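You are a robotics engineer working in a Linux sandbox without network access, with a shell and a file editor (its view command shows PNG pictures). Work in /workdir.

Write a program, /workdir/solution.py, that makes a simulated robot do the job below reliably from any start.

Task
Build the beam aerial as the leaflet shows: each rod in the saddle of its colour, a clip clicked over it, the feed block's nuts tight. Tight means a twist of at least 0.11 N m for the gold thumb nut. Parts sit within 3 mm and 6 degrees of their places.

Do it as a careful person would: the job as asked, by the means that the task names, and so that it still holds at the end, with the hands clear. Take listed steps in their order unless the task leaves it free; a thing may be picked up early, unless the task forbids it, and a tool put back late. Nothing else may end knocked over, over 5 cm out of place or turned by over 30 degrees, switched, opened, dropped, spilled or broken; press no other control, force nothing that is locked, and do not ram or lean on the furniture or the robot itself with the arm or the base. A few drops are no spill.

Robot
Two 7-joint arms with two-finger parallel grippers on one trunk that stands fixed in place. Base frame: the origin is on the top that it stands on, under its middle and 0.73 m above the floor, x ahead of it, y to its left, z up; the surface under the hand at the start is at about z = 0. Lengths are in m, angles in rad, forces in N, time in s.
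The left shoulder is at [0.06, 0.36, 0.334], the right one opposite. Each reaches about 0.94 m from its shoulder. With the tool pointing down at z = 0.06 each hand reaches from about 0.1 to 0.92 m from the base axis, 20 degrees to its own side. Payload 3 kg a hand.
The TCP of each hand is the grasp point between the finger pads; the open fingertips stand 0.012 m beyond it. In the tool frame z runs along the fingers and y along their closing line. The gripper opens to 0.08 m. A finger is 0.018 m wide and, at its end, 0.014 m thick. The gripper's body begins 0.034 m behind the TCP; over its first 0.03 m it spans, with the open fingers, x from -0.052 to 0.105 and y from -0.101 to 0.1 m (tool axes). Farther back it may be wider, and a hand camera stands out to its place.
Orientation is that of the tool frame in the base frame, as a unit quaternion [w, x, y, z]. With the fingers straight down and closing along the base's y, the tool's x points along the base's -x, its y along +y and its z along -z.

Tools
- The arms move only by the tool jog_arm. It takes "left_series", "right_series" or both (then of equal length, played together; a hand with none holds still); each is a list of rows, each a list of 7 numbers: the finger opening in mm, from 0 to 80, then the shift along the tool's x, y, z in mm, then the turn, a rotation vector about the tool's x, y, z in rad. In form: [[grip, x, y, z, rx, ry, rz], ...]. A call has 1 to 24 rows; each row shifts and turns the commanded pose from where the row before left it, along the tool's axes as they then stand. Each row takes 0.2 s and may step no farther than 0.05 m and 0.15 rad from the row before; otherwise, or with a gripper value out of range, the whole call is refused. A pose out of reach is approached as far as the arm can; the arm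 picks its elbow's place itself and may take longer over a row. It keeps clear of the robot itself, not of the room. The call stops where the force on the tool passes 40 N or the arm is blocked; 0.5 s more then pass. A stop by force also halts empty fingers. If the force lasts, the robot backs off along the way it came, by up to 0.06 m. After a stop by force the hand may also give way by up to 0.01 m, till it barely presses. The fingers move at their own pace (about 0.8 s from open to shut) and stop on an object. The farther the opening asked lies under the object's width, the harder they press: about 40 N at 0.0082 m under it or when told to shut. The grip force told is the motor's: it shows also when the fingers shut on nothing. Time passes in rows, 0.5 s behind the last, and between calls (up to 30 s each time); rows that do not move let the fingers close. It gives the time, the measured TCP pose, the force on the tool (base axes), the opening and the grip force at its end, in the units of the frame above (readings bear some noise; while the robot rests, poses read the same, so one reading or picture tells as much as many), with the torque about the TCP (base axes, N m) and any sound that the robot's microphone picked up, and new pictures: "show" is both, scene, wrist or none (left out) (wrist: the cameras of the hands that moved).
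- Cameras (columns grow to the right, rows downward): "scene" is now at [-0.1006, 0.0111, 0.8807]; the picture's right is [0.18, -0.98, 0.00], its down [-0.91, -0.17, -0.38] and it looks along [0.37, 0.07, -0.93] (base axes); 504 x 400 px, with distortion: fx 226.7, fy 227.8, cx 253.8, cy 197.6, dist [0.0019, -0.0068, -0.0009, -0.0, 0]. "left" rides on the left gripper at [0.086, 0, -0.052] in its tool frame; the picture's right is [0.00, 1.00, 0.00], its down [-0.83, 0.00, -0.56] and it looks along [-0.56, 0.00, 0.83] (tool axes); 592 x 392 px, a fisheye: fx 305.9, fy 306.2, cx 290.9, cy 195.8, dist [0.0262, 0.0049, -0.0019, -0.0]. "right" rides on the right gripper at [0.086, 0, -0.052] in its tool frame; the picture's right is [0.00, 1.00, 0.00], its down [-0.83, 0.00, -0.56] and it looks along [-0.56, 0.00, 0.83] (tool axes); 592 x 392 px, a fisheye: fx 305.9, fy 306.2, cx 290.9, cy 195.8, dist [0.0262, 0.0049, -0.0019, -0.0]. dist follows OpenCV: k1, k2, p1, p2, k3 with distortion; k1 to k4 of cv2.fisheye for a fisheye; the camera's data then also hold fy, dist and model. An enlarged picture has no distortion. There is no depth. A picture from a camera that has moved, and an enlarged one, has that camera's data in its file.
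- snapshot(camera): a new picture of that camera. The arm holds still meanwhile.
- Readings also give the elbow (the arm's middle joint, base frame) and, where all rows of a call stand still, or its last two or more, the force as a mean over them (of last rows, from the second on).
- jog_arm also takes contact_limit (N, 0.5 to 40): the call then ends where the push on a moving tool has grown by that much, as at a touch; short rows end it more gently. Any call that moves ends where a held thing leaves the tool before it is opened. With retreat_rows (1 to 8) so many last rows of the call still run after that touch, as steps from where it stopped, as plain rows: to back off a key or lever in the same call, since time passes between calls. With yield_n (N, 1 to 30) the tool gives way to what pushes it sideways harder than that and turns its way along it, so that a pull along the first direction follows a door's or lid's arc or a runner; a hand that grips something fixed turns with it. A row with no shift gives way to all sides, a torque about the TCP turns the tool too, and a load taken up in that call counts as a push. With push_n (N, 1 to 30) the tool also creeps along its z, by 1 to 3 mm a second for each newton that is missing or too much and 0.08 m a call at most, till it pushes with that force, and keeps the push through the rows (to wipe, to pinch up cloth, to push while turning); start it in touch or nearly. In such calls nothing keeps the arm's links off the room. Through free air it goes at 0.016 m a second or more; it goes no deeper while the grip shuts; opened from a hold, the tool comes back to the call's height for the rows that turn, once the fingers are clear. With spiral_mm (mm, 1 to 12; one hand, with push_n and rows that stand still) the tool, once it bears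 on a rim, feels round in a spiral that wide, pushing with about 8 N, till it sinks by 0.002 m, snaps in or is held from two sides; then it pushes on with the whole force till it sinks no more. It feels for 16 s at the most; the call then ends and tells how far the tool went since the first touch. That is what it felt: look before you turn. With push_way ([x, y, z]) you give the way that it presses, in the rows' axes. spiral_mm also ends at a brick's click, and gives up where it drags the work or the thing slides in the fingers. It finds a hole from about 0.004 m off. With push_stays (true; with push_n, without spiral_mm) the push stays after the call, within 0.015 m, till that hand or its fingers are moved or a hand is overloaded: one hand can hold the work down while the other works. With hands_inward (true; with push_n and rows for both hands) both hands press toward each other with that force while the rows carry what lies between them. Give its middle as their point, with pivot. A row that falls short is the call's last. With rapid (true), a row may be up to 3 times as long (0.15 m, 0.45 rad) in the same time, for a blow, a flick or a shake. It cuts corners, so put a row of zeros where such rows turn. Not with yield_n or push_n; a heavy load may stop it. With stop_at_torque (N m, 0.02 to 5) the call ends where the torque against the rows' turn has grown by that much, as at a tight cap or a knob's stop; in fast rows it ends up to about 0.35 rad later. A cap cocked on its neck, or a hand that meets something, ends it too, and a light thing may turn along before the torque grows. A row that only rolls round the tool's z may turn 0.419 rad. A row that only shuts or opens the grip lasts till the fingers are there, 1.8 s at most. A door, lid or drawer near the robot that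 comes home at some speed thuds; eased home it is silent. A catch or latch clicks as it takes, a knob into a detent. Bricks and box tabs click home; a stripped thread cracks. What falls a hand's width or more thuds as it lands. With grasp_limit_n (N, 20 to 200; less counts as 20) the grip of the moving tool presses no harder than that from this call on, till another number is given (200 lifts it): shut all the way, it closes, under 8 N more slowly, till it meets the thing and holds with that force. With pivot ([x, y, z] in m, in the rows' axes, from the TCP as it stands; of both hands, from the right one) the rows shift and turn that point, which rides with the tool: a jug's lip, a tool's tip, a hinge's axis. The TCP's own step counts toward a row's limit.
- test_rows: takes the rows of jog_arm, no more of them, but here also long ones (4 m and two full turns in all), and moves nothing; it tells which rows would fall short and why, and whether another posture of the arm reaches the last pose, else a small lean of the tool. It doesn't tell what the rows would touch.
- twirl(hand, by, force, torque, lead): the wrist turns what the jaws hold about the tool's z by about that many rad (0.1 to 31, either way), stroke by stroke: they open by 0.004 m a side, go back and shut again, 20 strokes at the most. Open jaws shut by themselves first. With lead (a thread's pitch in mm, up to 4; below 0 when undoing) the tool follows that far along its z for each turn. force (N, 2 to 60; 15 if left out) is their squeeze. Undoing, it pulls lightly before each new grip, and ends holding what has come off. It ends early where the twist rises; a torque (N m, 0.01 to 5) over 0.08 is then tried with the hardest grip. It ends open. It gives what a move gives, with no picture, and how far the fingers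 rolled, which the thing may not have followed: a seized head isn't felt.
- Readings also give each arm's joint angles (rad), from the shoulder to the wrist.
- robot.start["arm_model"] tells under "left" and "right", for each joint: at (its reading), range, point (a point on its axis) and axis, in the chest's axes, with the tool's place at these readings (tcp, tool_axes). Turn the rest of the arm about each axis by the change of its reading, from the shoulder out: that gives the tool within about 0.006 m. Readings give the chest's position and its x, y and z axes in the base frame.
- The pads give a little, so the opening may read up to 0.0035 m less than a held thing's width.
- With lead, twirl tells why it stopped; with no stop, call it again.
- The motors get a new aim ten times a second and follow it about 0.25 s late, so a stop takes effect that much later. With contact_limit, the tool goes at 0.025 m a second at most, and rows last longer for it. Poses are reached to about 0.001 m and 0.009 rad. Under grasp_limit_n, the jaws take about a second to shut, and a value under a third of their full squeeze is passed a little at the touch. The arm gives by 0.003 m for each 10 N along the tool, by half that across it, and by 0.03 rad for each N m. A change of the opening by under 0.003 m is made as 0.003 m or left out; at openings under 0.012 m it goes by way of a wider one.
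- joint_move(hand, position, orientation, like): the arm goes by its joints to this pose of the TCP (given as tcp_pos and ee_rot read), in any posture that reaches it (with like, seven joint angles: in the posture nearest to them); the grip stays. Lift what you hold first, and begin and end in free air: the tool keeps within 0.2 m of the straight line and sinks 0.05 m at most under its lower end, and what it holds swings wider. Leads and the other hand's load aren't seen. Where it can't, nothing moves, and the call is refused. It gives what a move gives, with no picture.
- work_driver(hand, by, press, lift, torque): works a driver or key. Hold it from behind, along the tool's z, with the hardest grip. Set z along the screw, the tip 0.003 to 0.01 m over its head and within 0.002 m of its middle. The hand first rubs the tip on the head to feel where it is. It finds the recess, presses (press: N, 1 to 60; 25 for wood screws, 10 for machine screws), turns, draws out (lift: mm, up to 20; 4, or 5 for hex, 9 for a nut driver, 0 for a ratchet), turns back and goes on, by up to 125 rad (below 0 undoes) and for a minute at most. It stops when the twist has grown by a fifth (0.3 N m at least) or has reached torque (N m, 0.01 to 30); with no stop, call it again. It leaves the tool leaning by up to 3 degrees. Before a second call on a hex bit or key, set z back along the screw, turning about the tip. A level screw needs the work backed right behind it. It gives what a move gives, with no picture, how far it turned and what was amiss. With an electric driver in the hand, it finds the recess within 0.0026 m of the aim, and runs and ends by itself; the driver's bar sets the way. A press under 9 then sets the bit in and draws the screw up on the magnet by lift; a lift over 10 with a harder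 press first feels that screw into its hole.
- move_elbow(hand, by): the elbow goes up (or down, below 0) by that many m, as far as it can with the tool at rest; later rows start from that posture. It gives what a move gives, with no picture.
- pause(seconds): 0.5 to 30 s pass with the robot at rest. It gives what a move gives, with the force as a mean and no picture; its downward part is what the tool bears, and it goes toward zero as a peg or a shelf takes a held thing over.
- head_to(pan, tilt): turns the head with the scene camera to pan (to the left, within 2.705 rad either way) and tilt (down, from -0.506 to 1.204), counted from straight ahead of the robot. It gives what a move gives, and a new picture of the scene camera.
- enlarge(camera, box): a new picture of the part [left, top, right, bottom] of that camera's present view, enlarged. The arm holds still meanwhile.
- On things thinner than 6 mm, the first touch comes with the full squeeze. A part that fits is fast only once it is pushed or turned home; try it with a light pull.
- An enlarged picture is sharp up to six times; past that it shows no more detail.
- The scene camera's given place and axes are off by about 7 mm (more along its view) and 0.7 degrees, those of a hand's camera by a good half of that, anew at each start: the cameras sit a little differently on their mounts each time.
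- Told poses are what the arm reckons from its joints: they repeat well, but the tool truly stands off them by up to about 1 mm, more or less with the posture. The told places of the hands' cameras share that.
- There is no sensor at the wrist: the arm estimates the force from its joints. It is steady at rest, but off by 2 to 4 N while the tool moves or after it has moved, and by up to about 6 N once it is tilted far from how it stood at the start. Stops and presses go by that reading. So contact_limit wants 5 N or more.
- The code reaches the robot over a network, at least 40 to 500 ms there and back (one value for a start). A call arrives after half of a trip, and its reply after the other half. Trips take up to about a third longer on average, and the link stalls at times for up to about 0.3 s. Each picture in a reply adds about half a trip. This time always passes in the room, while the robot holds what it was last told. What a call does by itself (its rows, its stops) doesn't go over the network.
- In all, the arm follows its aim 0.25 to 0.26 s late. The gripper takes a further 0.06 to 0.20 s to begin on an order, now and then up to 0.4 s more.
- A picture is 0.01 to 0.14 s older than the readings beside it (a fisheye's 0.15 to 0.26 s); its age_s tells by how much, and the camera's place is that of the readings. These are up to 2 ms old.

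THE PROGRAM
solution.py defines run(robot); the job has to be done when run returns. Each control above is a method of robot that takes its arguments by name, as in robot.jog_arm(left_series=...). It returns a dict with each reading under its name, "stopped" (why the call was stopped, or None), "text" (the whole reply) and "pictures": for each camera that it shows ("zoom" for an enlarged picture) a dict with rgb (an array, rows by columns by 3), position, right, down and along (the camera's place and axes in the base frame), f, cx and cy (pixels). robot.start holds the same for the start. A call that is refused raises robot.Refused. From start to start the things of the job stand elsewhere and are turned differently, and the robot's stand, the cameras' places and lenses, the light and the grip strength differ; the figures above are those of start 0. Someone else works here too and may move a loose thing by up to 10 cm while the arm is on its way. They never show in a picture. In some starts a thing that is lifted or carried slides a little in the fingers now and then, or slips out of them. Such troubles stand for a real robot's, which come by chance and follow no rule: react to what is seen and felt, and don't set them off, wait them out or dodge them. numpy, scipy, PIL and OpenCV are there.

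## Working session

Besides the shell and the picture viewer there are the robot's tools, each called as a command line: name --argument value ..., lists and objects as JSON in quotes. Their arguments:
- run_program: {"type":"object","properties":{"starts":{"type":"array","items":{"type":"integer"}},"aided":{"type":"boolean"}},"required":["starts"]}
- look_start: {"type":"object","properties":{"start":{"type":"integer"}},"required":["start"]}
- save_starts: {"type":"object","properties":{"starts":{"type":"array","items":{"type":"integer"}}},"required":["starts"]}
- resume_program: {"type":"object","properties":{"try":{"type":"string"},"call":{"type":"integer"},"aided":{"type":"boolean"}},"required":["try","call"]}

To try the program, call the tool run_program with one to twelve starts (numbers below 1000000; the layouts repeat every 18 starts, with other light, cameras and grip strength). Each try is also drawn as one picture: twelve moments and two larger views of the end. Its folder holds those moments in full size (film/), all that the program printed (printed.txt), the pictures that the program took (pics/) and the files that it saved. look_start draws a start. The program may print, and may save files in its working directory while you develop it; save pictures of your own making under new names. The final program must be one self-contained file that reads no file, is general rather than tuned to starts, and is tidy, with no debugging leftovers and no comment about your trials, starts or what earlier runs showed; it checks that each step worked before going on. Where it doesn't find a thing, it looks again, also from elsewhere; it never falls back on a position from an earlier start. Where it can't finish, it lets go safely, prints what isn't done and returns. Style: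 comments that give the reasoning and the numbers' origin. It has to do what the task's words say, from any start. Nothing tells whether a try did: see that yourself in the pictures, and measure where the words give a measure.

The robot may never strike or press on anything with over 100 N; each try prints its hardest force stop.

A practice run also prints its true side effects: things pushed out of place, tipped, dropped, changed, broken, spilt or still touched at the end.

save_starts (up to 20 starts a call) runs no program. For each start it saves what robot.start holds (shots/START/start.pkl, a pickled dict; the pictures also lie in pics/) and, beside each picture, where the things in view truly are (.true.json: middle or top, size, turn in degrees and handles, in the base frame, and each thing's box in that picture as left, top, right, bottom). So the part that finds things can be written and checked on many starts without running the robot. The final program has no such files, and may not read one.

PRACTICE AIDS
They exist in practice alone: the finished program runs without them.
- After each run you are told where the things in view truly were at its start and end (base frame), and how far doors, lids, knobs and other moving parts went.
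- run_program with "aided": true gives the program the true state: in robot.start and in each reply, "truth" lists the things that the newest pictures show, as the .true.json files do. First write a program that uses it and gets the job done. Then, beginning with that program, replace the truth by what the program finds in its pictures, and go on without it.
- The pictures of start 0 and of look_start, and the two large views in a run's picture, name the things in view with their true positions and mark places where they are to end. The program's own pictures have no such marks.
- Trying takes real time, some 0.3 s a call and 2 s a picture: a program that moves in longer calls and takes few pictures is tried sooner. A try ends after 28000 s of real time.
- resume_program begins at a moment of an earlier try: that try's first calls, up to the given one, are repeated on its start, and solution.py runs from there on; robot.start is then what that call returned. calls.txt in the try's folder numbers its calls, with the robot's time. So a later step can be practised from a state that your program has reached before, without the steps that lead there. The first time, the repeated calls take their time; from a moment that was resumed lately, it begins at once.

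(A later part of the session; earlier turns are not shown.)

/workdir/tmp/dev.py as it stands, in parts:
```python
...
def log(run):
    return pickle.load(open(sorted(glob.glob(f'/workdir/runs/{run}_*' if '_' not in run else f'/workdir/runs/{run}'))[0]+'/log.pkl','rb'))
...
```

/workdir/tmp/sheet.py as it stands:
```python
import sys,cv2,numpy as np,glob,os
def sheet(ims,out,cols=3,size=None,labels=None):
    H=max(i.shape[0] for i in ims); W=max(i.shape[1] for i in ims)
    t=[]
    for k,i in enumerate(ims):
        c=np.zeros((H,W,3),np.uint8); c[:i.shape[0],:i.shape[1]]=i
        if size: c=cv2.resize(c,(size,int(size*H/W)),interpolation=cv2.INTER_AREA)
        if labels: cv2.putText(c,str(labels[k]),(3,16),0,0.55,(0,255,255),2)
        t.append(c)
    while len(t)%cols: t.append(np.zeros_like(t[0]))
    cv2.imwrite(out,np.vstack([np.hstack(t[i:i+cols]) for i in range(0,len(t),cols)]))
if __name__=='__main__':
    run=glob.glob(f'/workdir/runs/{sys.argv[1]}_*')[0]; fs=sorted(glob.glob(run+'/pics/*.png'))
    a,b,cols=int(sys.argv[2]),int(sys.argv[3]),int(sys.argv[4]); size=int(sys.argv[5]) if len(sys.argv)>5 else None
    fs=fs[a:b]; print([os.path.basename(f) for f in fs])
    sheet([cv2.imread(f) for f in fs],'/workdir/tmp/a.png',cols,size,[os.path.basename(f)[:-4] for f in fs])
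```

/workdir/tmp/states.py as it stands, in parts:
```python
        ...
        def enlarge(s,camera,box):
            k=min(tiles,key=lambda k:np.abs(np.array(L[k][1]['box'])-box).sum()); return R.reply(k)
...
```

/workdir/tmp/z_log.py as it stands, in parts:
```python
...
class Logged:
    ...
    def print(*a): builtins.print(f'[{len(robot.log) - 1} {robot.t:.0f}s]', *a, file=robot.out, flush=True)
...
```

```bash
cd /workdir; cat src/h_room.py src/i_arm.py
```

```text
# ----------------------------------------------------------------------------------------
# What the hands and arms have to keep clear of.
# ----------------------------------------------------------------------------------------

# One half of the hand as boxes in the tool frame: spans in x, |y| and z, in mm, measured with
# the other hand's camera. The first three are a finger, and move out by half the opening.
HAND_BOXES = np.array([
    [(-9.5, 9.5), (0, 14), (-5, 12)], [(-10, 10), (2, 20), (-14, -5)],
    [(-11, 11), (6, 26), (-34, -14)],
    [(-20, 20), (0, 103), (-80, -34)], [(-30, 30), (0, 105), (-125, -80)],  # body, with its cable
    [(-52, -20), (0, 15), (-78, -44)],  # the box on its back
    [(75, 109), (0, 13), (-80, -48)], [(20, 80), (0, 8), (-98, -67)],  # camera and bracket
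    [(-45, 45), (0, 90), (-150, -108)]]) * MM  # last link
FINGER_TRAVEL = np.array([[[0], [0.5 * (k < 3)], [0]] for k in range(len(HAND_BOXES))])
HALF_HAND = [box(*spans, "black") for spans in HAND_BOXES[:4] / MM]  # what its own camera sees
TRAVEL_HEIGHT = 0.115  # the aerial is 79 mm tall, the tape measure 67 mm


def hand_outline():
    """Points on the boxes' edges, at most 18 mm apart, and the way each moves with the jaws."""
    points = []
    for (spans, travel), side in itertools.product(zip(HAND_BOXES, FINGER_TRAVEL), (-1, 1)):
        for axis in range(3):
            ticks = list(spans)
            ticks[axis] = np.linspace(*spans[axis], int(np.ptp(spans[axis]) / (18 * MM)) + 2)
            points += [(x, side * y, z, 0, side * travel[1, 0], 0)
                       for x, y, z in itertools.product(*ticks)]
    return np.hsplit(np.unique(points, axis=0), 2)


HAND_POINTS, HAND_TRAVEL = hand_outline()


def hand_points(opening):
    return HAND_POINTS + opening * HAND_TRAVEL


def wary(points):
    """The robot keeps what stands out from the hand, the camera and the box on its back, 6 mm
    farther off its own body than the rest."""
    return points + np.sign(points) * (np.abs(points) > 0.05) * [6 * MM, 0, 0]


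def hand_gap(T, opening, points):
    """How far the nearest of the points is from the hand at T."""
    if not len(points):
        return 1.0
    local = (points - T[:3, 3]) @ T[:3, :3]
    local[:, 1] = np.abs(local[:, 1])
    boxes = HAND_BOXES + opening * FINGER_TRAVEL
    out = np.maximum(np.abs(local[:, None] - boxes.mean(2)) - np.ptp(boxes, axis=2) / 2, 0)
    return np.sqrt(np.einsum("pbi,pbi->pb", out, out).min())


def raised(T, points):
    """T, lifted till these points of the tool frame are all at travel height."""
    return shift(z=max(0.0, TRAVEL_HEIGHT - carry(T, points)[:, 2].min())) @ T


def capsule_gap(points, first, second, radius):
    along = second - first
    offsets = points[..., None, :] - first
    share = np.clip(np.einsum("...ci,ci->...c", offsets, along) / (along ** 2).sum(1), 0, 1)
    offsets = offsets - share[..., None] * along
    return (np.sqrt(np.einsum("...i,...i->...", offsets, offsets)) - radius).min(-1)


def trunk(chains):
    """The robot's fixed parts as capsules: the head's post with its foot, plate and mast, and
    under each shoulder the column with its base."""
    capsules = [((0, 0, 0), (0, 0, 0.03), 0.055), ((-0.08, 0, 0.07), (0.04, 0, 0.07), 0.028),
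                ((0, 0, 0.08), (-0.16, 0, 0.85), 0.022)]
    for chain in chains:
        foot = chain.shoulder * [1, 1, 0]
        capsules += [(foot, chain.shoulder, 0.075),
                     (foot + [-0.06, 0, 0], foot + [-0.08, 0, 0.02], 0.1)]
    return [np.array(column, float) for column in zip(*capsules)]


class Part:
    def __init__(self, kind, T):
        self.kind, self.pose = kind, T
        self.seat = None
        self.held = False
        self.tries = 0  # at getting it out of the growing aerial's way


class Room:
    def __init__(self, chains):
        self.chains = chains
        self.trunk = trunk(chains.values())
        self.boom = self.leaflet = None
        self.parts = []
        self.clutter = np.zeros((0, 3))  # points on things that don't belong to the job

    def loose(self, kind=None):
        return [part for part in self.parts
                if not (part.seat or part.held) and kind in (None, part.kind)]

    def built(self, seat):
        return next((part for part in self.parts if part.seat is seat), None)

    def things(self, *without):
        """Shapes and poses of all that is known to stand on the bench."""
        known = [(part.kind, part.pose) for part in self.parts
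                 if part not in without and not part.held]
        return known + [("boom", self.boom), ("leaflet", self.leaflet)]

    def solids(self, without=None):
        return [(SHAPES[kind], T) for kind, T in self.things(without)]

    def cloud(self, *without, seats=()):
        """Their surfaces as points, with these seats filled."""
        things = self.things(*without)
        things += [(seat.kind, self.boom @ seat.pose) for seat in seats if not self.built(seat)]
        return cKDTree(np.vstack([self.clutter] + [carry(T, SKINS[kind]) for kind, T in things]))

    def leeway(self, point):
        """How far a point on the bench is from the boom's axis, the robot's body and the wall."""
        x, y, _ = carry(inverse(self.boom), point)
        return min(np.hypot(x - np.clip(x, -0.256, 0.232), y), capsule_gap(point, *self.trunk),
                   self.wall_gap(point))

    def wall_gap(self, points):
        """The wall runs along the boom, right behind the leaflet's prop."""
        behind = self.boom[:3, 1] @ (self.leaflet - self.boom)[:3, 3] + 0.193
        return behind - (points - self.boom[:3, 3]) @ self.boom[:3, 1]

    def gap(self, points, *arms):
        """The room that points have before they come too near something big. The robot itself
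        stops about 25 mm short of its own body; 8 mm cover the error of the leaflet's pose."""
        capsules = [np.concatenate(column) for column in zip(self.trunk, *arms)]
        gap = np.minimum(capsule_gap(points, *capsules) - 0.025, self.wall_gap(points) - 0.02)
        return np.minimum(gap, LEAFLET_ROOM.gap(carry(inverse(self.leaflet), points)) - 0.008)


# ----------------------------------------------------------------------------------------
# One arm: its readings, moves and camera.
# ----------------------------------------------------------------------------------------

class Setback(Exception):
    """A step didn't work out; it can be planned anew from how things now stand. The weight
    tells how much that counts towards giving the step up."""

    def __init__(self, what, weight=1):
        super().__init__(what)
        self.weight = weight


class Arm:
    def __init__(self, robot, hand, room):
        self.robot, self.hand, self.room, self.chain = robot, hand, room, room.chains[hand]
        self.sounds = ""  # what the microphone has picked up lately
        self.note(robot.start)
        self.aim, self.opening = self.tcp, min(self.width, 0.08)
        self.lens = robot.start["pictures"][hand]
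        self.mount = inverse(self.tcp) @ View(self.lens).told
        self.fix = None  # the camera's true pose in the told one, once calibrated
        self.boom = None  # the boom's pose as this arm reckons it
        self.table = table_colour(self.lens["rgb"])
        self.other = None
        self.park = self.joints
        self.trail = []  # the postures that the arm has come by since it was parked
        self.arrived, self.stopped = True, None  # how the last move ended
        self.load, self.grip = None, None  # the part held and its pose in the tool frame

    def note(self, reply):
        w, x, y, z = reply[self.hand + "_ee_rot"]
        self.tcp = pose(reply[self.hand + "_tcp_pos"], Rotation.from_quat([x, y, z, w]).as_matrix())
        self.width = reply[self.hand + "_gripper_width"]
        self.joints = np.array(reply[self.hand + "_joint angles"])
        self.sounds += "".join(line for line in reply.get("text", "").splitlines() if "heard" in line)
        return reply

    def outline(self):
        """Points on the hand and on what it holds, in the tool frame."""
        if self.load is None:
            return hand_points(self.opening)
        return np.vstack([hand_points(self.width), carry(self.grip, SKINS[self.load.kind][::4])])

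    def solids(self):
        """The hand as its own camera sees it: shapes and poses."""
        halves = [self.tcp, self.tcp @ turn(z=np.pi)]
        return ([(HALF_HAND[:3], T @ shift(y=self.width / 2)) for T in halves]
                + [(HALF_HAND[3:], T) for T in halves])

    def choose_park(self):
        """The idle arm waits high up and as far round to its own side as the wall allows. There
        it is out of the other arm's way and out of the head's view of the bench."""
        for azimuth in np.arange(80, -61, -10) * DEG * np.sign(self.chain.shoulder[1]):
            at = self.chain.shoulder * [1, 1, 0] + carry(turn(z=azimuth), (0.4, 0, 0.72))
            T = downward(at, azimuth + np.pi / 2)
            found = self.room.wall_gap(carry(T, HAND_POINTS)).min() > 0.06 and self.posture(T)
            if found:
                self.park = found[1]
                return

    def link_gap(self, joints, other_joints):
        """The room left round the links from the elbow on, for a stack of postures. They stay
        above all that lies on the bench."""
        first, second, radius = self.chain.links(joints)
        link = np.array([2, 2, 3, 3, 3, 3, 4, 4, 5, 5])
        share = np.array([0, 1, 0, 0.25, 0.5, 0.75, 0, 1, 0, 1])[:, None]
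        points = first[:, link] + share * (second - first)[:, link]
        others = self.other.chain.links(other_joints)
        gap = (np.minimum(self.room.gap(points, others), points[..., 2] - 0.04) - radius[link]).min(1)
        # joint_move keeps the wrist's middle 0.22 m from the axis of the other shoulder.
        wrists = (first[:, 4] + second[:, 4]) / 2
        return np.minimum(gap, capsule_gap(wrists, others[0][1:2], others[1][1:2], 0.222))

    def posture(self, T, ways=(), spare=0.08):
        """The easiest posture at T from which the arm can follow each way, a list of poses,
        while the other arm is parked. Gives its cost and the joints at the first way's end."""
        chain = self.chain

        def ranked(lasts):
            found = chain.postures(T, lasts)
            found = found[chain.spare(found) > spare]
            strain = chain.strain(found)
            found, strain = found[strain < 5], strain[strain < 5]
            gap = self.link_gap(found, self.other.park) if len(found) else strain
            cost = strain + 0.5 * ramp(gap, 0.03, 0)
            return [(cost[k], found[k]) for k in np.argsort(cost) if gap[k] > 0]

        coarse = ranked(np.arange(chain.low[6], chain.high[6], 4 * DEG))
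        if not coarse:
            return None
        fine = ranked(coarse[0][1][6] + np.linspace(-3, 3, 25) * DEG)
        for cost, joints in fine[:1] + coarse[2:14:4]:
            ends = [self.traced(joints, T, way, spare) for way in ways or [[]]]
            if all(end is not None for end in ends):
                return cost, ends[0]
        return None

    def traced(self, joints, T, way, spare):
        """The joints after jogging from T along the way, or None if something is in the way."""
        passed = [joints]
        for A, B in zip([T, *way], way):
            for step in between(A, B, 0.05, 0.3):
                passed.append(self.chain.follow(passed[-1], step))
                if passed[-1] is None or self.chain.spare(passed[-1]) < spare / 2:
                    return None
        passed = np.array(passed)
        clear = self.link_gap(passed, self.other.park).min() > 0
        return passed[-1] if clear and (not way or self.chain.agility(passed).min() > 0.11) else None

    def route(self, goal, seed=0):
        """Postures that lead to the goal on straight lines in joint space, high enough over the
        bench and clear of the big things, or None."""
        outline, other = self.outline(), self.other.chain.links(self.other.joints)

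        def gap(path):
            tools = self.chain.forward(path)[0]
            points = outline @ tools[:, :3, :3].transpose(0, 2, 1) + tools[:, None, :3, 3]
            height = points[..., 2].min(1) - 0.08
            return np.min([height, self.room.gap(points, other).min(1),
                           self.link_gap(path, self.other.joints)], 0)

        def clear(a, b):
            share = np.linspace(0, 1, int(np.abs(b - a).max() / 0.1) + 6)[:, None]
            # 15 mm to spare, but for the first and last stretch if an end has less.
            need = np.minimum(0.015, np.minimum(ends[0] + 0.02 * norm(a + share * (b - a) - start),
                                                ends[1] + 0.02 * norm(a + share * (b - a) - goal)))
            return all((gap((a + share * (b - a))[k::3]) > need[k::3] - 0.004).all() for k in range(3))

        start = self.joints
        ends = gap(np.array([start, goal]))
        if not seed and clear(start, goal):
            return [goal]
        rng = np.random.default_rng(seed)
        vias = start + rng.uniform(0, 1, (400, 1)) * (goal - start)
        vias += rng.normal(0, 1, vias.shape) * rng.uniform(0.05, 0.7, (400, 1))
        vias = vias.clip(self.chain.low + 0.1, self.chain.high - 0.1)
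        vias = vias[np.argsort(norm(vias - start) + norm(vias - goal))]
        tilts = self.chain.forward(np.vstack([start, goal, vias]))[0][:, 2, 2]
        vias = vias[tilts[2:] < tilts[:2].max() + 0.25]  # The hand keeps pointing down.
        vias = vias[gap(vias) > 0.02]
        firsts, lasts = [], []
        for via in vias:
            onward, back = clear(start, via), clear(via, goal)
            if onward and back:
                return [via, goal]
            firsts += [via] * onward
            lasts += [via] * back
        for first, last in itertools.product(firsts[:12], lasts[:12]):
            if clear(first, last):
                return [first, last, goal]
        return None

    def swing(self, joints, again=True):
        """Goes to a posture on the straight line in joint space, and tells whether that was allowed.
        Where that line takes the tool 0.2 m off the straight line in space, or 0.05 m under its
        lower end, joint_move would pick a way of its own; so such a line is gone in halves."""
        start = self.joints
        tools = self.chain.forward(np.linspace(start, joints, 15))[0]
        T, path, halves = tools[-1], tools[:, :3, 3], ((start + joints) / 2, joints)
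        if (norm(path - np.linspace(path[0], path[-1], 15)).max() > 0.16
                or path[:, 2].min() < path[[0, -1], 2].min() - 0.03):
            return all(self.swing(half, again) for half in halves)
        try:
            reply = self.note(self.robot.joint_move(
                hand=self.hand, position=T[:3, 3].tolist(), like=joints.tolist(),
                orientation=np.roll(Rotation.from_matrix(T[:3, :3]).as_quat(), 1).tolist()))
        except self.robot.Refused:
            return again and all(self.swing(half, False) for half in halves)
        self.trail.append(start)
        self.arrived = not reply["stopped"] and apart(self.tcp, T)[0] < 0.005
        self.aim = T if self.arrived else self.tcp
        self.check_load()
        if not self.arrived:
            raise Setback(f"the {self.hand} arm was stopped: {reply['stopped']}")
        return True

    def travel(self, joints):
        """Parks the other arm and goes to the posture, if need be by way of its own park."""
        self.other.retire()
        if not self.move_to(joints):
            self.retire()
            if not self.move_to(joints):
                raise Setback(f"no way for the {self.hand} arm")

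    def retire(self):
        """Goes to the park. Where it finds no way there, it first goes back as it came."""
        trail = self.trail[:]
        while not self.move_to(self.park):
            if not (trail and self.swing(trail.pop())):
                raise Setback(f"no way back for the {self.hand} arm")
        self.trail.clear()

    def stands_at(self, joints):
        """Joints 1 and 3 can make up for each other, so it is the links that count."""
        here, there = (self.chain.forward(q) for q in (self.joints, joints))
        return np.abs(here[0] - there[0]).max() < 0.012 and norm(here[1] - there[1]).max() < 0.02

    def is_near(self, T):
        distance, angle = apart(self.tcp, T)
        return distance < 0.025 and angle < 16 * DEG

    def move_to(self, joints):
        """Tells whether the arm got there."""
        if self.stands_at(joints):
            return True
        self.rise()
        routes = (self.route(joints, seed) for seed in range(3))
        return any(route and all(self.swing(via) for via in route) for route in routes)

    def check_load(self):
        """The thinnest hold, on a rod's shaft, is 6 mm wide."""
        if self.load and self.width < 2 * MM:
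            self.room.parts.remove(self.load)
            self.load = None
            raise Setback("the part slipped out of the fingers")

    def rise(self):
        above = raised(self.aim, self.outline())
        if above[2, 3] - self.aim[2, 3] > 0.008:
            self.go(above)

    def go(self, *poses, step=0.035, opening=None, still=0, **more):
        """Jogs through the poses, then stands for some rows. Gives the reply; self.arrived
        tells whether the tool got there."""
        if opening is not None:
            self.opening = opening
        moves = []
        for goal in poses:
            for T in between(self.aim, goal, step, 0.12):
                move = inverse(self.aim) @ T
                moves.append([*move[:3, 3] / MM, *rotvec(move)])
                self.aim = T
        rows = [[float(v) for v in (self.opening / MM, *move)] for move in moves + [[0] * 6] * still]
        for first in range(0, len(rows), 24):  # A call takes 24 rows at the most.
            reply = self.note(self.robot.jog_arm(
                **{self.hand + "_series": rows[first:first + 24]}, **more))
            if reply["stopped"]:
                break
        distance, angle = apart(self.aim, self.tcp)
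        self.stopped = reply["stopped"]
        self.arrived = not self.stopped and distance < 2.5 * MM and angle < 1.5 * DEG
        if not self.arrived:
            self.aim = self.tcp  # Rows go on from where the arm stopped.
        self.check_load()
        return reply

    def press(self, force, **more):
        """Pushes straight down and eases off again. Gives the tool's pose under the push."""
        self.go(still=8, push_n=force, push_way=(-self.aim[2, :3]).tolist(), **more)
        pressed = self.tcp
        if not self.stopped:  # A stop has taken the push off already.
            # The arm gives by 0.3 mm to the N, so its aim has gone that much deeper than the tool.
            self.aim = shift(z=-0.3 * MM * force) @ pressed
            self.go(shift(z=-0.5 * MM) @ pressed, step=3 * MM)
        self.aim = self.tcp
        return pressed

    def jaws(self, opening):
        return self.go(opening=opening, still=1)

    def camera_at(self, T):
        """The hand's camera as it would stand with the tool at T."""
        told = T @ self.mount
        axes = dict(zip(("right", "down", "along", "position"), told[:3].T))
        return View({**self.lens, **axes}, self.fix)

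    def look(self, points=None):
        """A picture, enlarged round the points if any are given."""
        if points is None:
            return View(self.robot.snapshot(camera=self.hand)["pictures"][self.hand], self.fix)
        return enlarged(self.robot, self.hand, self.camera_at(self.tcp), points, self.fix)


def enlarged(robot, camera, view, points, fix):
    """A new, square picture of the part of the view that shows the points."""
    pixels = view.project(points)
    low, high = pixels.min(0), pixels.max(0)
    half = np.clip((high - low).max() / 2, view.size[0] / 20, view.size.min() / 2)
    middle = np.clip((low + high) / 2, half, view.size - half)
    frame = [int(v) for v in (*middle - half, *middle + half)]
    return View(robot.enlarge(camera=camera, box=frame)["pictures"]["zoom"], fix)
```

```bash
cd /workdir; cat tmp/z_rake.py; ls runs/025_start10 runs/025_start10/film; grep -v aloft runs/025_start10/out.txt | cut -c1-170 | sed -n 1,200p | grep -v "found\|doubt" | head -50
```

```text
# Practice only: rakes the small parts that lie nearest to the boom.
def rake_test(self):
    room = self.room
    for n in range(5):
        self.find_lost()
        for part in sorted(room.loose('clip') + room.loose('nut'), key=lambda p: room.leeway(p.pose[:3, 3]))[:3]:
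            if room.leeway(part.pose[:3, 3]) > 0.085: return
            rods = [p for p in room.loose() if p.kind in COLOURS][::-1]
            try:
                if any(self.attempt(lambda: self.planner(rod).raking_move(part)) for rod in rods[:3]): break
            except Setback as e:
                print('setback', e.args[0])
                for arm in self.arms:
                    if arm.load: self.let_go(arm)
                break
    self.find_lost()
Job.build = rake_test
runs/025_start10:
calls.txt
film
film.png
log.pkl
out.txt
pics
printed.txt
solution.py

runs/025_start10/film:
00_0s.png
01_17s.png
02_35s.png
03_59s.png
04_100s.png
05_126s.png
06_152s.png
07_183s.png
08_222s.png
09_281s.png
10_332s.png
11_388s.png
[42 90s]    . snapshot taken
[44 100s]    . snapshot taken
[47 111s]    . snapshot taken
[47 111s] MOVE blue right [ 0.5789 -0.3911  0.0069] 2.55 [ 0.2861 -0.4553  0.0069] [ 0.1834  0.1826 -0.9659]
[53 128s] examine blue right 0.69 (array([-0.0947, -1.3985,  0.    ]), array([0., 0., 1.])) 0.86
[53 128s] MOVE blue right [ 0.5789 -0.3911  0.0069] 1.61 [ 0.286  -0.4567  0.0069] [ 0.1816  0.1845 -0.9659]
[57 136s] grasp blue 0.0046 0.006 [-0.0003  0.2216 -0.4499]
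[64 153s] raked True 0.0046 None 12 clip [0.3467 0.0704 0.008 ] [0.2387 0.0867 0.008 ]
[70 164s]    . jog_arm stopped in row 7 (right hand): the force on the tool changed by as much as was asked; the commanded pose now lies on the row's line, as far along a
[70 164s] set down [-0.0451 -0.1145 -2.3499]
[73 167s]    . snapshot taken
[76 174s]    . snapshot taken
[76 174s] MOVE blue right [ 0.5789 -0.3911  0.0069] 0.68 [ 0.5789 -0.3911  0.0069] [ 0.  0. -1.]
[78 178s] examine blue right 0.65 (array([-1.1009,  4.2864, -0.    ]), array([0., 0., 1.])) 0.79
[78 178s] MOVE blue right [ 0.5789 -0.3911  0.0069] 0.23 [ 0.5778 -0.3868  0.0069] [ 0.  0. -1.]
[82 184s] grasp blue 0.0044 0.006 [ 0.0014 -0.2163  0.3   ]
[86 199s] raked True 0.0048 None 11 clip [0.3458 0.0699 0.008 ] [0.2463 0.0631 0.008 ]
[92 212s]    . jog_arm stopped in row 2 (right hand): the force on the tool changed by as much as was asked; the commanded pose now lies on the row's line, as far along a
[92 212s] set down [-0.0379 -0.15    2.6   ]
[95 216s]    . snapshot taken
[100 225s]    . snapshot taken
[100 225s] MOVE blue right [ 0.5789 -0.3911  0.0069] 0.66 [ 0.5789 -0.3911  0.0069] [ 0. -0. -1.]
[103 230s] examine blue right 0.6 (array([ 2.4856, -0.2218,  0.    ]), array([0., 0., 1.])) 0.71
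[103 230s] MOVE blue right [ 0.5789 -0.3911  0.0069] 0.23 [ 0.5814 -0.3913  0.0069] [ 0. -0. -1.]
[107 236s] grasp blue 0.0044 0.006 [-0.2292  0.1596  0.1   ]
[111 252s] raked True 0.0048 None 11 clip [0.3453 0.0696 0.008 ] [0.2458 0.0626 0.008 ]
[117 265s]    . jog_arm stopped in row 3 (right hand): the force on the tool changed by as much as was asked; the commanded pose now lies on the row's line, as far along 
[117 265s] set down [-0.5436 -0.3622  2.3   ]
[120 268s]    . snapshot taken
[125 277s]    . snapshot taken
[125 277s] MOVE blue right [ 0.5789 -0.3911  0.0069] 0.66 [ 0.5789 -0.3911  0.0069] [ 0. -0. -1.]
[128 283s] examine blue right 0.57 (array([-4.4012,  3.5379, -0.    ]), array([0., 0., 1.])) 0.82
[128 283s] MOVE blue right [ 0.5789 -0.3611  0.0069] 0.23 [ 0.5745 -0.3876  0.0069] [ 0. -0. -1.]
[132 289s] grasp blue 0.0044 0.006 [-0.1858 -0.1236  0.2   ]
[136 301s]    . jog_arm stopped in row 9 (right hand): the force on the tool changed by as much as was asked; the commanded pose now lies on the row's line, as far along 
[136 301s] raked False 0.0046 stopped in row 9 ( 11 clip [0.3458 0.0694 0.008 ] [0.2463 0.0624 0.008 ]
[142 314s]    . jog_arm stopped in row 7 (right hand): the force on the tool changed by as much as was asked; the commanded pose now lies on the row's line, as far along 
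[142 314s] set down [-0.0621 -0.5857 -1.7   ]
[145 317s]    . snapshot taken
[150 327s]    . snapshot taken
[150 327s] MOVE blue right [ 0.5789 -0.3611  0.0069] 0.65 [ 0.5789 -0.3611  0.0069] [ 0. -0. -1.]
[153 333s] examine blue right 0.56 (array([-0.3433, -3.2259,  0.    ]), array([0., 0., 1.])) 0.82
[153 333s] MOVE blue right [ 0.5789 -0.3611  0.0069] 0.22 [ 0.5786 -0.3643  0.0069] [ 0. -0. -1.]
[157 339s] grasp blue 0.0044 0.006 [-0.6418 -0.0149  0.2   ]
[162 358s] raked True 0.0044 None 13 clip [0.3464 0.0695 0.008 ] [0.2552 0.0034 0.008 ]
[168 369s]    . jog_arm stopped in row 7 (right hand): the force on the tool changed by as much as was asked; the commanded pose now lies on the row's line, as far along 
[168 369s] set down [-0.0851  0.2592 -2.4   ]
[171 372s]    . snapshot taken
[176 382s]    . snapshot taken
[178 388s] Not done: feed block, thumb nut 1, thumb nut 2, red rod, orange rod, yellow rod, green rod, blue rod, purple rod, clip on the red rod, clip on the orange rod, 
```

```bash
cd /workdir; cat tmp/showlog.py tmp/pics.py tmp/t55.py; cat tmp/mk.sh tmp/z_log.py tmp/g.sh
```

```text
import sys; sys.path.insert(0,'/workdir/tmp')
from dev import *
L=log(sys.argv[1]); a,b=(int(sys.argv[2]),int(sys.argv[3])) if len(sys.argv)>3 else (0,10**6)
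np.set_printoptions(precision=3)
for k,(name,kw,r) in enumerate(L):
    if not a<=k<=b: continue
    if name=='joint_move':
        h=kw['hand']; print(k,h,np.array(kw['position']),np.round(kw['like'],2),r if isinstance(r,str) else (np.round(r[h+'_joint angles'],2),r['stopped']))
    elif name=='start': print([np.round(r[h+'_joint angles'],2) for h in('left','right')],[r[h+'_tcp_pos'] for h in('left','right')])
    elif name=='jog_arm' and not isinstance(r,str):
        h='left' if 'left_series' in kw else 'right'; rows=np.array(kw[h+'_series'])
        print(k,h,'jog',len(rows),rows[-1,0].round(1),rows[:,1:].sum(0).round(2),{a:b for a,b in kw.items() if 'series' not in a},'->',r[h+'_tcp_pos'],'w',r[h+'_gripper_width'],'F',r[h+'_force'],np.round(r[h+'_joint angles'],2),(r['stopped'] or '')[:40])
    elif name not in('enlarge','snapshot'): print(k,name,kw)
import sys; sys.path.insert(0,'/workdir/tmp')
from dev import *
# usage: pics.py out.png RUN:k RUN:k ...   pictures of these log entries
ims=[]; R={}
for a in sys.argv[2:]:
    run,k=a.split(':'); k=int(k)
    r=R.setdefault(run,None) or Replay(run); R[run]=r
    for c,p in r.reply(k)['pictures'].items():
        im=p['rgb'][...,::-1].copy(); s=480/im.shape[0]; im=cv2.resize(im,None,fx=s,fy=s,interpolation=cv2.INTER_AREA)
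        cv2.putText(im,a[-12:],(5,20),0,0.6,(0,255,255),2); ims.append(im)
W=1450; rows=[[]]
for im in ims:
    if sum(i.shape[1] for i in rows[-1])+im.shape[1]>W: rows.append([])
    rows[-1].append(im)
cv2.imwrite(sys.argv[1],np.vstack([np.hstack(r+[np.zeros((480,W-sum(i.shape[1] for i in r),3),np.uint8)]) for r in rows]))
from dev import *
import re
load(globals())
for run in sys.argv[1:]:
    L=log(run); out=open(f'/workdir/runs/{run}/out.txt').read()
    for k in map(int,re.findall(r'\[(\d+) \d+s\] raked',out)):
        while 'contact_limit' not in L[k][1] or L[k-1][0]=='jog_arm' and 'contact_limit' in L[k-1][1] and not L[k][2]['stopped'] and 0: k-=1
        ks=[k-1,k] if L[k-1][0]=='jog_arm' and L[k-1][1].get('contact_limit') else [k]
        h='left' if 'left_series' in L[k][1] else 'right'
        def tcp(r): w,x,y,z=r[h+'_ee_rot']; return pose(r[h+'_tcp_pos'],Rotation.from_quat([x,y,z,w]).as_matrix())
        T=tcp(L[ks[0]-1][2]); Ts=[]
        for kk in ks:
            for row in L[kk][1][h+'_series']: T=T@pose(np.array(row[1:4])*MM,row[4:]); Ts.append(T)
        r=L[k][2]; E=tcp(r); j=np.argmin([norm((E-T)[:3,3]) for T in Ts]); zs=np.array([T[2,3] for T in Ts]); low=np.nonzero(zs<zs.min()+0.0005)[0][0]
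        print(run,k,'row',j,'of',len(Ts),'low from',low,'z',round(E[2,3],4),round(zs.min(),4),'dF',np.subtract(r[h+'_force'],L[ks[0]-1][2][h+'_force']).round(1),'dM',np.subtract(r[h+'_moment'],L[ks[0]-1][2][h+'_moment']).round(2),'dir',unit((Ts[j]-Ts[j-1])[:3,3]).round(1),bool(r['stopped']))
#!/bin/sh
# usage: mk.sh extra files...  -> solution.py
cd /workdir; cat src/*.py "$@" > solution.py; python3 -c "import ast;ast.parse(open('solution.py').read())" && wc -l solution.py


import pickle, sys, time, traceback
np.set_printoptions(precision=4, suppress=True, linewidth=200)
class Logged:
    def __init__(s, robot):
        s._r, s.start, s.Refused, s.log, s.t = robot, robot.start, robot.Refused, [], 0
        s.out = open('out.txt', 'w'); s.cpu = time.process_time()
        s.log.append(('start', {}, s._strip(robot.start)))
    def _strip(s, r):
        r = dict(r)
        if 'pictures' in r: r['pictures'] = {c: {k: v for k, v in p.items() if k != 'rgb'} for c, p in r['pictures'].items()}
        return r
    def save(s): pickle.dump(s.log, open('log.pkl', 'wb')); s.out.flush()
    def __getattr__(s, name):
        def call(**kw):
            cpu = time.process_time() - s.cpu
            try: r = getattr(s._r, name)(**kw)
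            except s.Refused as e:
                s.log.append((name, kw, 'REFUSED ' + str(e))); print('   REFUSED', name, str(e)[:150]); raise
            s.t = r.get('t', s.t); s.log.append((name, kw, dict(s._strip(r), cpu=cpu))); s.cpu = time.process_time()
            if len(s.log) % 50 == 0: s.save()
            extra = [l for l in r['text'].split('\n') if not l.startswith(('left', 'right', 't:', 'chest', 'head'))]
            if extra and name != 'enlarge': print('   .', name, ' | '.join(extra)[:260])
            return r
        return call
_run = run
def run(robot):
    global print
    robot = Logged(robot)
    import builtins
    def print(*a): builtins.print(f'[{len(robot.log) - 1} {robot.t:.0f}s]', *a, file=robot.out, flush=True)
    try: _run(robot)
    except Exception:
        print(traceback.format_exc()); builtins.print(traceback.format_exc()[-300:])
    finally:
        import resource; print('memory MB', resource.getrusage(0).ru_maxrss >> 10); robot.save()
#!/bin/sh
# setbacks of all runs of a batch, with repeats counted
for d in /workdir/runs/$1*; do echo "== $(basename $d)"; grep -v "^\[[0-9]* [0-9]*s\]  \|MOVE\|examine\|grasp\|set down\|found\|doubt\|BUILT" $d/out.txt | sed 's/clip on the /c:/; s/ [0-9]*s\]/]/' | awk '{k=$1; $1=""; if($0==l){n++; ks=ks k} else {if(l) print ks l; l=$0; ks=k}} END{print ks l}' | cut -c1-150; grep -o "^\[[0-9]*.*passed its limit at [0-9]* N" $d/out.txt | sed 's/ \..*limit//' ; done
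```

View /workdir/runs/025_start10/film.png

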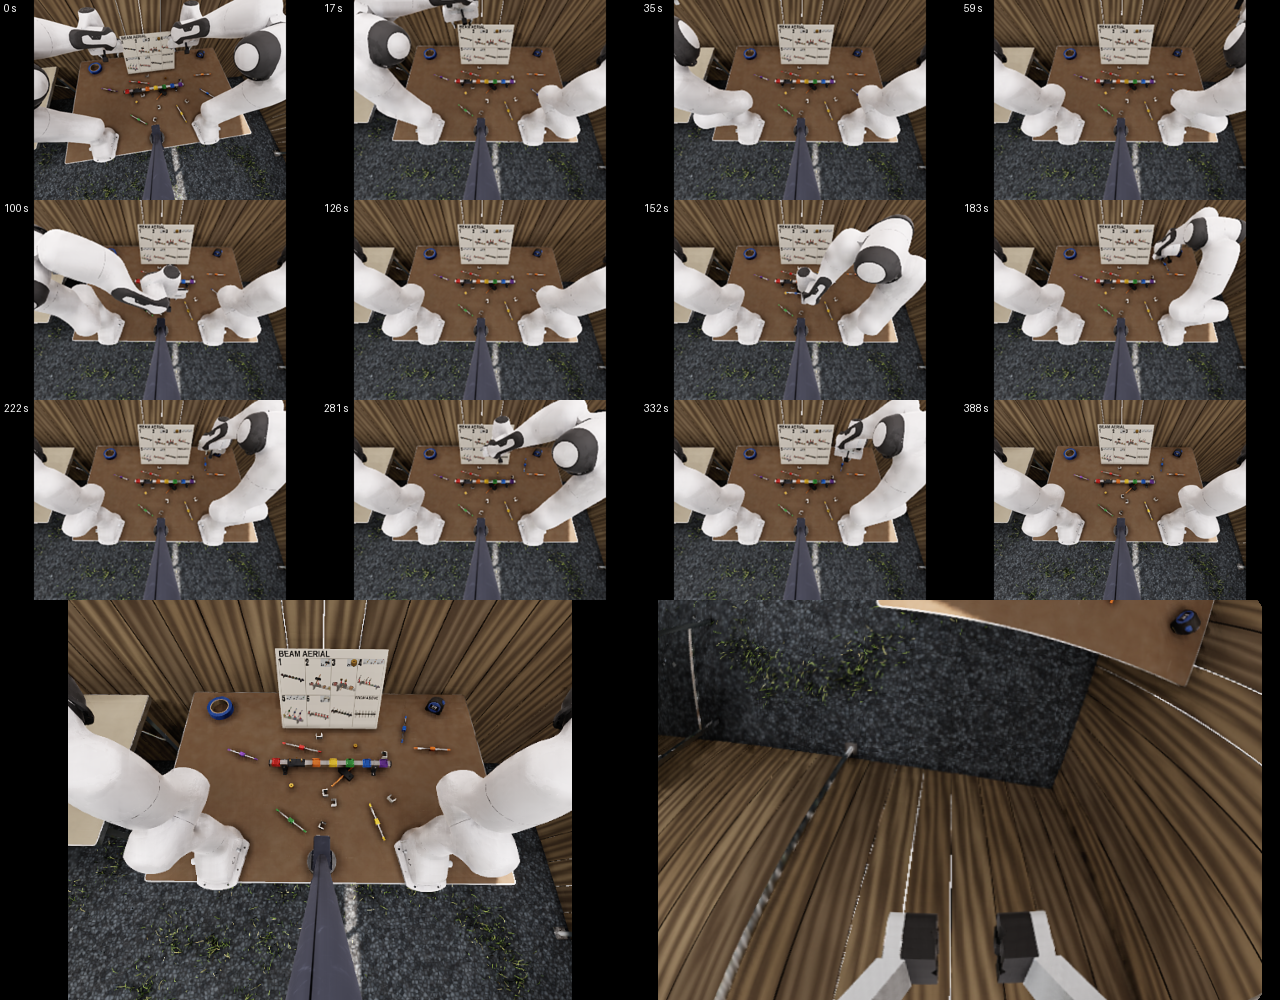

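```bash
cd /workdir/tmp; export OMP_NUM_THREADS=1; python3 showlog.py 025_start10 54 66 | cut -c1-260; cat dev.py
```

```text
54 right jog 1 18.0 [0. 0. 0. 0. 0. 0.] {} -> [0.2347, -0.5064, 0.1293] w 0.0185 F [1.3, 0.6, -0.7] [-1.02  0.04 -0.08  2.76 -2.59 -0.49  0.74] 
55 right jog 5 18.0 [23.76 -1.62 93.23 -0.   -0.   -0.01] {} -> [0.2361, -0.5061, 0.0326] w 0.0185 F [-0.8, 0.7, -1.8] [-1.52  0.4   0.26  2.78 -2.22 -0.16  0.16] 
56 right jog 2 18.0 [-0.    0.   16.67 -0.   -0.   -0.  ] {'contact_limit': 8} -> [0.2402, -0.5032, 0.0162] w 0.0185 F [0.6, -0.1, -0.4] [-1.62  0.48  0.36  2.76 -2.24 -0.08  0.15] 
57 right jog 1 0.0 [0. 0. 0. 0. 0. 0.] {} -> [0.24, -0.5032, 0.0163] w 0.0046 F [-0.5, -0.6, -0.4] [-1.61  0.48  0.35  2.76 -2.23 -0.09  0.15] 
58 right jog 6 0.0 [ -29.76   -0.   -111.08   -0.     -0.     -0.  ] {} -> [0.2396, -0.5027, 0.1321] w 0.0046 F [0.0, 0.7, -2.1] [-0.97  0.03 -0.12  2.75 -2.59 -0.5   0.76] 
59 right [ 0.491 -0.31   0.166] [ 0.01 -0.04 -0.06  2.72 -1.29  0.05  0.47] REFUSED it found no way there; nothing moved
60 right [ 0.411 -0.439  0.144] [-0.48 -0.   -0.09  2.74 -1.94 -0.22  0.62] (array([-0.7 , -0.  ,  0.13,  2.74, -1.94, -0.23,  0.62]), None)
61 right [ 0.491 -0.31   0.166] [ 0.01 -0.04 -0.06  2.72 -1.29  0.05  0.47] (array([-0.05, -0.04, -0.  ,  2.72, -1.27,  0.05,  0.44]), None)
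62 right [ 0.288 -0.028  0.168] [ 0.98 -0.11 -0.01  2.69  0.01  0.6   0.17] (array([ 0.94, -0.12,  0.04,  2.69,  0.01,  0.6 ,  0.18]), None)
63 right jog 24 0.0 [ -3.54  14.86 117.79   0.03   0.    -0.77] {'contact_limit': 10} -> [0.2746, -0.0228, 0.05] w 0.0046 F [-0.2, -0.7, -1.5] [ 0.88  0.26  0.09  2.68 -0.19  0.24 -0.39] 
64 right jog 1 0.0 [ 0.06  1.49  0.    0.   -0.   -0.08] {'contact_limit': 10} -> [0.2731, -0.0226, 0.0499] w 0.0046 F [1.0, -0.7, -1.8] [ 0.87  0.26  0.1   2.68 -0.22  0.24 -0.45] 
65 right jog 8 0.0 [   4.11    0.   -117.78   -0.      0.     -0.  ] {} -> [0.2724, -0.0226, 0.1674] w 0.0046 F [-0.2, -1.7, -0.8] [ 0.83 -0.13  0.19  2.7   0.    0.59 -0.61] 
66 right [ 0.392 -0.087  0.141] [ 0.44  0.01  0.24  2.67  0.14  0.42 -0.68] (array([ 0.66,  0.01,  0.03,  2.66,  0.15,  0.42, -0.68]), None)
import sys,glob,pickle,json,os,time
import numpy as np, cv2
np.set_printoptions(precision=4,suppress=True,linewidth=170)
sys.path.insert(0,'/workdir/tmp')
from sheet import sheet
def source(upto='zz'):
    return ''.join(open(f).read() for f in sorted(glob.glob(os.environ.get('SRC','/workdir/src')+'/*.py')) if os.path.basename(f)<=upto+'zzz')
def load(g,upto='zz'):
    open('/workdir/tmp/_all.py','w').write(source(upto))
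    exec(compile(source(upto),'/workdir/tmp/_all.py','exec'),g)
def log(run):
    return pickle.load(open(sorted(glob.glob(f'/workdir/runs/{run}_*' if '_' not in run else f'/workdir/runs/{run}'))[0]+'/log.pkl','rb'))
def overlay(g,view,things,k=1,blockers=()):
    im=cv2.resize(view.rgb[...,::-1],None,fx=k,fy=k,interpolation=cv2.INTER_CUBIC).copy()
    for solids,T in things:
        P,n,o=g['edges_seen'](view,solids,T,blockers)
        uv=(view.project(g['carry'](T,P))+0.5)*k-0.5
        for (u,v),oo in zip(uv,o): cv2.circle(im,(int(u*16),int(v*16)),20,(255,0,255) if oo else (255,128,0),-1,cv2.LINE_AA,4)
    return im
class Replay:
    """Gives back the logged replies of a run, in order."""
    class Refused(Exception): pass
    def __init__(s,run):
        s.dir=sorted(glob.glob(f'/workdir/runs/{run}*'))[0]; s.log=pickle.load(open(s.dir+'/log.pkl','rb')); s.k=0
        nums=sorted({int(os.path.basename(f).split('_')[0]) for f in glob.glob(s.dir+'/pics/*.png')})
        s.num=dict(zip([k for k,(n,a,r) in enumerate(s.log) if not isinstance(r,str) and r.get('pictures')],nums)); s.start=s.reply(0)
    def reply(s,k):
        r=s.log[k][2]
        if isinstance(r,str): raise s.Refused(r)
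        r=dict(r)
        if r.get('pictures'):
            r['pictures']={c:dict(p,rgb=s.rgb(k,c)) for c,p in r['pictures'].items()}
        return r
    def rgb(s,k,c):
        return cv2.imread(f'{s.dir}/pics/{s.num[k]:03d}_{c}.png')[...,::-1].copy()
    def seek(s,name,after=0,**kw):
        s.k=next(k for k,(n,a,r) in enumerate(s.log) if k>after and n==name and all(a.get(x)==y for x,y in kw.items()))-1
    def __getattr__(s,name):
        def call(**kw):
            s.k+=1
            if s.k>=len(s.log): raise EOFError('end of log')
            assert s.log[s.k][0]==name,(s.k,name,s.log[s.k][0])
            return s.reply(s.k)
        return call
```

```bash
cd /workdir/tmp; export OMP_NUM_THREADS=1; python3 - <<'E'
from dev import *
for run in ('025_start10','025_start4'):
    L=log(run); seen={}
    for k,(n,a,r) in enumerate(L):
        if not isinstance(r,str):
            for t in r.get('truth') or []:
                if 'clip' in t['name']:
                    p=np.array(t.get('middle',t.get('top')))
                    if t['name'] not in seen or np.abs(seen[t['name']]-p).max()>0.003: print(run,k,t['name'],p)
                    seen[t['name']]=p
E
grep "found\|doubt" ../runs/025_start10/out.txt | cut -c1-100
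```

```text
025_start10 0 white saddle clip None
[39 64s] found block 0.62 [ 0.3525 -0.0942  0.007 ] [0. 0. 1.]
[39 64s] found red 0.69 [0.4757 0.0901 0.0069] [0. 0. 1.]
[39 64s] found orange 0.55 [ 0.474  -0.468   0.0069] [0. 0. 1.]
[39 64s] found yellow 0.78 [ 0.1514 -0.2072  0.0069] [0. 0. 1.]
[39 64s] found green 0.73 [0.1525 0.1186 0.0069] [0. 0. 1.]
[39 64s] found purple 0.7 [0.4383 0.3392 0.0069] [0. 0. 1.]
[39 64s] found nut 0.75 [0.2961 0.1248 0.0066] [0. 0. 1.]
[39 64s] found nut 0.64 [ 0.4838 -0.1396  0.0066] [0. 0. 1.]
[39 64s] found clip 0.81 [0.5347 0.017  0.008 ] [0. 1. 0.]
[39 64s] found clip 0.79 [ 0.2449 -0.2709  0.008 ] [0. 1. 0.]
[39 64s] found clip 0.78 [0.3467 0.0704 0.008 ] [0. 1. 0.]
[39 64s] found clip 0.77 [ 0.1342 -0.0002  0.008 ] [0. 1. 0.]
[39 64s] found clip 0.7 [ 0.2263 -0.0447  0.008 ] [0. 1. 0.]
[39 64s] found clip 0.67 [ 0.44   -0.2605  0.008 ] [0. 1. 0.]
[47 111s] found blue 0.59 [ 0.2861 -0.4553  0.0069] [0. 0. 1.]
[59 138s]    REFUSED joint_move it found no way there; nothing moved
[74 167s] doubt clip 0.3 [ 0.6208 -0.3758  0.0103]
[76 174s] found clip 0.78 [0.3458 0.0699 0.008 ] [0. 1. 0.]
[96 216s] doubt clip 0.27 [ 0.7024 -0.5309  0.0103]
[97 216s] doubt clip 0.25 [ 0.6933 -0.5078  0.0103]
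[100 225s] found clip 0.77 [0.3453 0.0696 0.008 ] [0. 1. 0.]
[121 268s] doubt clip 0.25 [ 0.7022 -0.5301  0.0103]
[122 268s] doubt clip 0.23 [ 0.6907 -0.518   0.008 ]
[125 277s] found clip 0.79 [0.3458 0.0694 0.008 ] [0. 1. 0.]
[146 317s] doubt clip 0.32 [ 0.6906 -0.5217  0.008 ]
[147 317s] doubt clip 0.29 [ 0.6905 -0.5219  0.008 ]
[150 327s] found clip 0.78 [0.3464 0.0695 0.008 ] [0. 1. 0.]
[172 372s] doubt clip 0.28 [ 0.6895 -0.5221  0.008 ]
[173 372s] doubt clip 0.27 [ 0.6895 -0.5221  0.008 ]
[176 382s] found clip 0.68 [ 0.2632 -0.0114  0.0079] [0. 1. 0.]Traceback (most recent call last):
  File "<stdin>", line 9, in <module>
TypeError: unsupported operand type(s) for -: 'NoneType' and 'NoneType'
```

```bash
cd /workdir/tmp; export OMP_NUM_THREADS=1; sed -n 58,68p ../runs/025_start10/calls.txt | cut -c1-150; python3 - <<'E'
from dev import *
L=log('025_start10')
rows=L[63][1]['right_series']+L[64][1]['right_series']
print(np.array(rows).round(3))
open('/workdir/solution.py','w').write(f'''
import numpy as np
ROWS={np.array(rows).round(5).tolist()}
def run(robot):
    for a,b in ((0,8),(8,10),(10,13),(13,14),(14,15),(15,17),(17,19),(19,22),(22,25)):
        r=robot.jog_arm(right_series=ROWS[a:b],contact_limit=10)
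        print(b,r['right_tcp_pos'],r['right_force'],r['right_moment'],r['right_gripper_width'],r['stopped'])
        robot.enlarge(camera='right',box=[0,0,592,392])
''')
E
```

```text
58 137.6 s jog_arm
59 139.3 s joint_move
60 141.3 s joint_move
61 144.2 s joint_move
62 152.3 s jog_arm
63 153.1 s jog_arm
64 155.3 s jog_arm
65 156.9 s joint_move
66 159.4 s joint_move
67 161.0 s jog_arm
68 162.1 s jog_arm
[[ 0.    -0.004  0.002 -0.001 -0.     0.    -0.   ]
 [ 0.    -0.401  0.    11.478  0.    -0.     0.   ]
 [ 0.    -0.401  0.    11.478  0.    -0.     0.   ]
 [ 0.    -0.401  0.    11.478  0.    -0.     0.   ]
 [ 0.    -0.401  0.    11.478  0.    -0.     0.   ]
 [ 0.    -0.401  0.    11.478  0.    -0.     0.   ]
 [ 0.    -0.401  0.    11.478  0.    -0.     0.   ]
 [ 0.    -0.401  0.    11.478  0.    -0.     0.   ]
 [ 0.    -0.401  0.    11.478  0.    -0.     0.   ]
 [ 0.    -0.401  0.    11.478  0.    -0.     0.   ]
 [ 0.    -0.401  0.    11.478  0.    -0.     0.   ]
 [ 0.     0.     0.     0.     0.    -0.     0.   ]
 [ 0.    -0.314  0.     8.995  0.    -0.     0.   ]
 [ 0.     0.209 -0.    -5.996  0.    -0.     0.   ]
 [ 0.     0.057  1.486  0.002  0.003 -0.    -0.077]
 [ 0.     0.057  1.486  0.002  0.003  0.    -0.077]
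 [ 0.     0.057  1.486  0.002  0.003  0.    -0.077]
 [ 0.     0.057  1.486  0.002  0.003  0.    -0.077]
 [ 0.     0.057  1.486  0.002  0.003  0.    -0.077]
 [ 0.     0.057  1.486  0.002  0.003  0.    -0.077]
 [ 0.     0.057  1.486  0.002  0.003  0.    -0.077]
 [ 0.     0.057  1.486  0.002  0.003 -0.    -0.077]
 [ 0.     0.057  1.486  0.002  0.003  0.    -0.077]
 [ 0.     0.057  1.486  0.002  0.003 -0.    -0.077]
 [ 0.     0.057  1.486  0.002  0.003 -0.    -0.077]]
```

resume_program --try "025_start10" --call 61 --aided true

```text
start 10: the program ran to its end; ended at 156 s after 18 calls; force stops 0; side effects: aerial rod4 is still touched; picture: runs/026_start10/film.png
truly, at the start (base frame, m): red aerial rod middle [0.477, 0.09, 0.007], turned 165.0 degrees; orange aerial rod middle [0.475, -0.469, 0.007], turned -3.0 degrees; yellow aerial rod middle [0.152, -0.207, 0.007], turned -72.0 degrees; green aerial rod middle [0.153, 0.118, 0.007], turned -37.0 degrees; blue aerial rod middle [0.288, -0.457, 0.007], turned 135.0 degrees; purple aerial rod middle [0.439, 0.339, 0.007], turned 160.0 degrees; black feed block middle [0.354, -0.095, 0.007], turned -135.0 degrees; white saddle clip middle [0.135, -0.001, 0.008], turned 155.0 degrees; white saddle clip middle [0.537, 0.016, 0.008], turned -82.0 degrees; white saddle clip middle [0.227, -0.045, 0.008], turned 0.0 degrees; white saddle clip middle [0.441, -0.261, 0.008], turned -2.0 degrees; white saddle clip middle [0.245, -0.271, 0.008], turned -143.0 degrees; white saddle clip middle [0.348, 0.07, 0.008], turned -83.0 degrees; gold thumb nut middle [0.485, -0.14, 0.007], turned -89.0 degrees; gold thumb nut middle [0.297, 0.124, 0.007], turned -60.0 degrees; aerial leaflet middle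 [0.677, -0.03, 0.133], turned -90.0 degrees
truly, at the end (base frame, m): red aerial rod middle [0.477, 0.09, 0.007], turned 165.0 degrees; orange aerial rod middle [0.475, -0.469, 0.007], turned -3.0 degrees; yellow aerial rod middle [0.152, -0.207, 0.007], turned -72.0 degrees; green aerial rod middle [0.153, 0.118, 0.007], turned -37.0 degrees; blue aerial rod middle [0.269, 0.04, 0.049], turned -175.0 degrees; purple aerial rod middle [0.439, 0.339, 0.007], turned 160.0 degrees; black feed block middle [0.354, -0.095, 0.007], turned -135.0 degrees; white saddle clip middle [0.135, -0.001, 0.008], turned 155.0 degrees; white saddle clip middle [0.537, 0.016, 0.008], turned -82.0 degrees; white saddle clip middle [0.227, -0.045, 0.008], turned 0.0 degrees; white saddle clip middle [0.441, -0.261, 0.008], turned -2.0 degrees; white saddle clip middle [0.245, -0.271, 0.008], turned -143.0 degrees; white saddle clip middle [0.348, 0.07, 0.008], turned -83.0 degrees; gold thumb nut middle [0.485, -0.14, 0.007], turned -89.0 degrees; gold thumb nut middle [0.297, 0.124, 0.007], turned -60.0 degrees; aerial leaflet middle [0.677, -0.03, 0.133], turned -90.0 degrees
8 [0.2888, -0.0285, 0.0879] [-0.1, 0.3, 0.5] [0.17, -0.21, 0.25] 0.0044 None
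10 [0.2887, -0.0278, 0.0651] [-0.2, 0.2, 1.4] [0.16, -0.24, 0.14] 0.0044 None
13 [0.2883, -0.0285, 0.0443] [-1.4, -0.6, 0.5] [0.14, -0.32, 0.23] 0.0046 None
14 [0.2887, -0.0284, 0.0498] [-0.9, -0.1, -2.8] [-0.1, -0.25, 0.11] 0.0046 None
15 [0.2875, -0.0268, 0.0495] [0.0, -0.2, -2.1] [0.02, -0.21, 0.0] 0.0046 None
17 [0.2852, -0.0253, 0.0496] [-1.6, -0.6, -1.1] [0.09, -0.38, 0.12] 0.0046 None
19 [0.2816, -0.0235, 0.0498] [0.6, -1.8, -1.6] [0.43, -0.15, 0.06] 0.0046 None
22 [0.2779, -0.0223, 0.0494] [0.4, -0.1, -1.9] [0.19, -0.06, 0.1] 0.0046 None
25 [0.2733, -0.0224, 0.0502] [0.6, 1.0, 0.1] [0.04, -0.25, 0.24] 0.0046 None
```

```bash
cd /workdir/tmp; ls ../runs/026_start10/pics | tail -20; python3 - <<'E'
import cv2,glob,numpy as np
fs=sorted(glob.glob('/workdir/runs/026_start10/pics/*zoom*.png'))[-9:]
ims=[cv2.resize(cv2.imread(f),(480,320)) for f in fs]
cv2.imwrite('o.png',np.vstack([np.hstack(ims[i:i+3]) for i in (0,3,6)]))
E
```

```text
081_zoom.json
081_zoom.png
084_zoom.json
084_zoom.png
086_zoom.json
086_zoom.png
088_zoom.json
088_zoom.png
090_zoom.json
090_zoom.png
092_zoom.json
092_zoom.png
094_zoom.json
094_zoom.png
096_zoom.json
096_zoom.png
099_zoom.json
099_zoom.png
```

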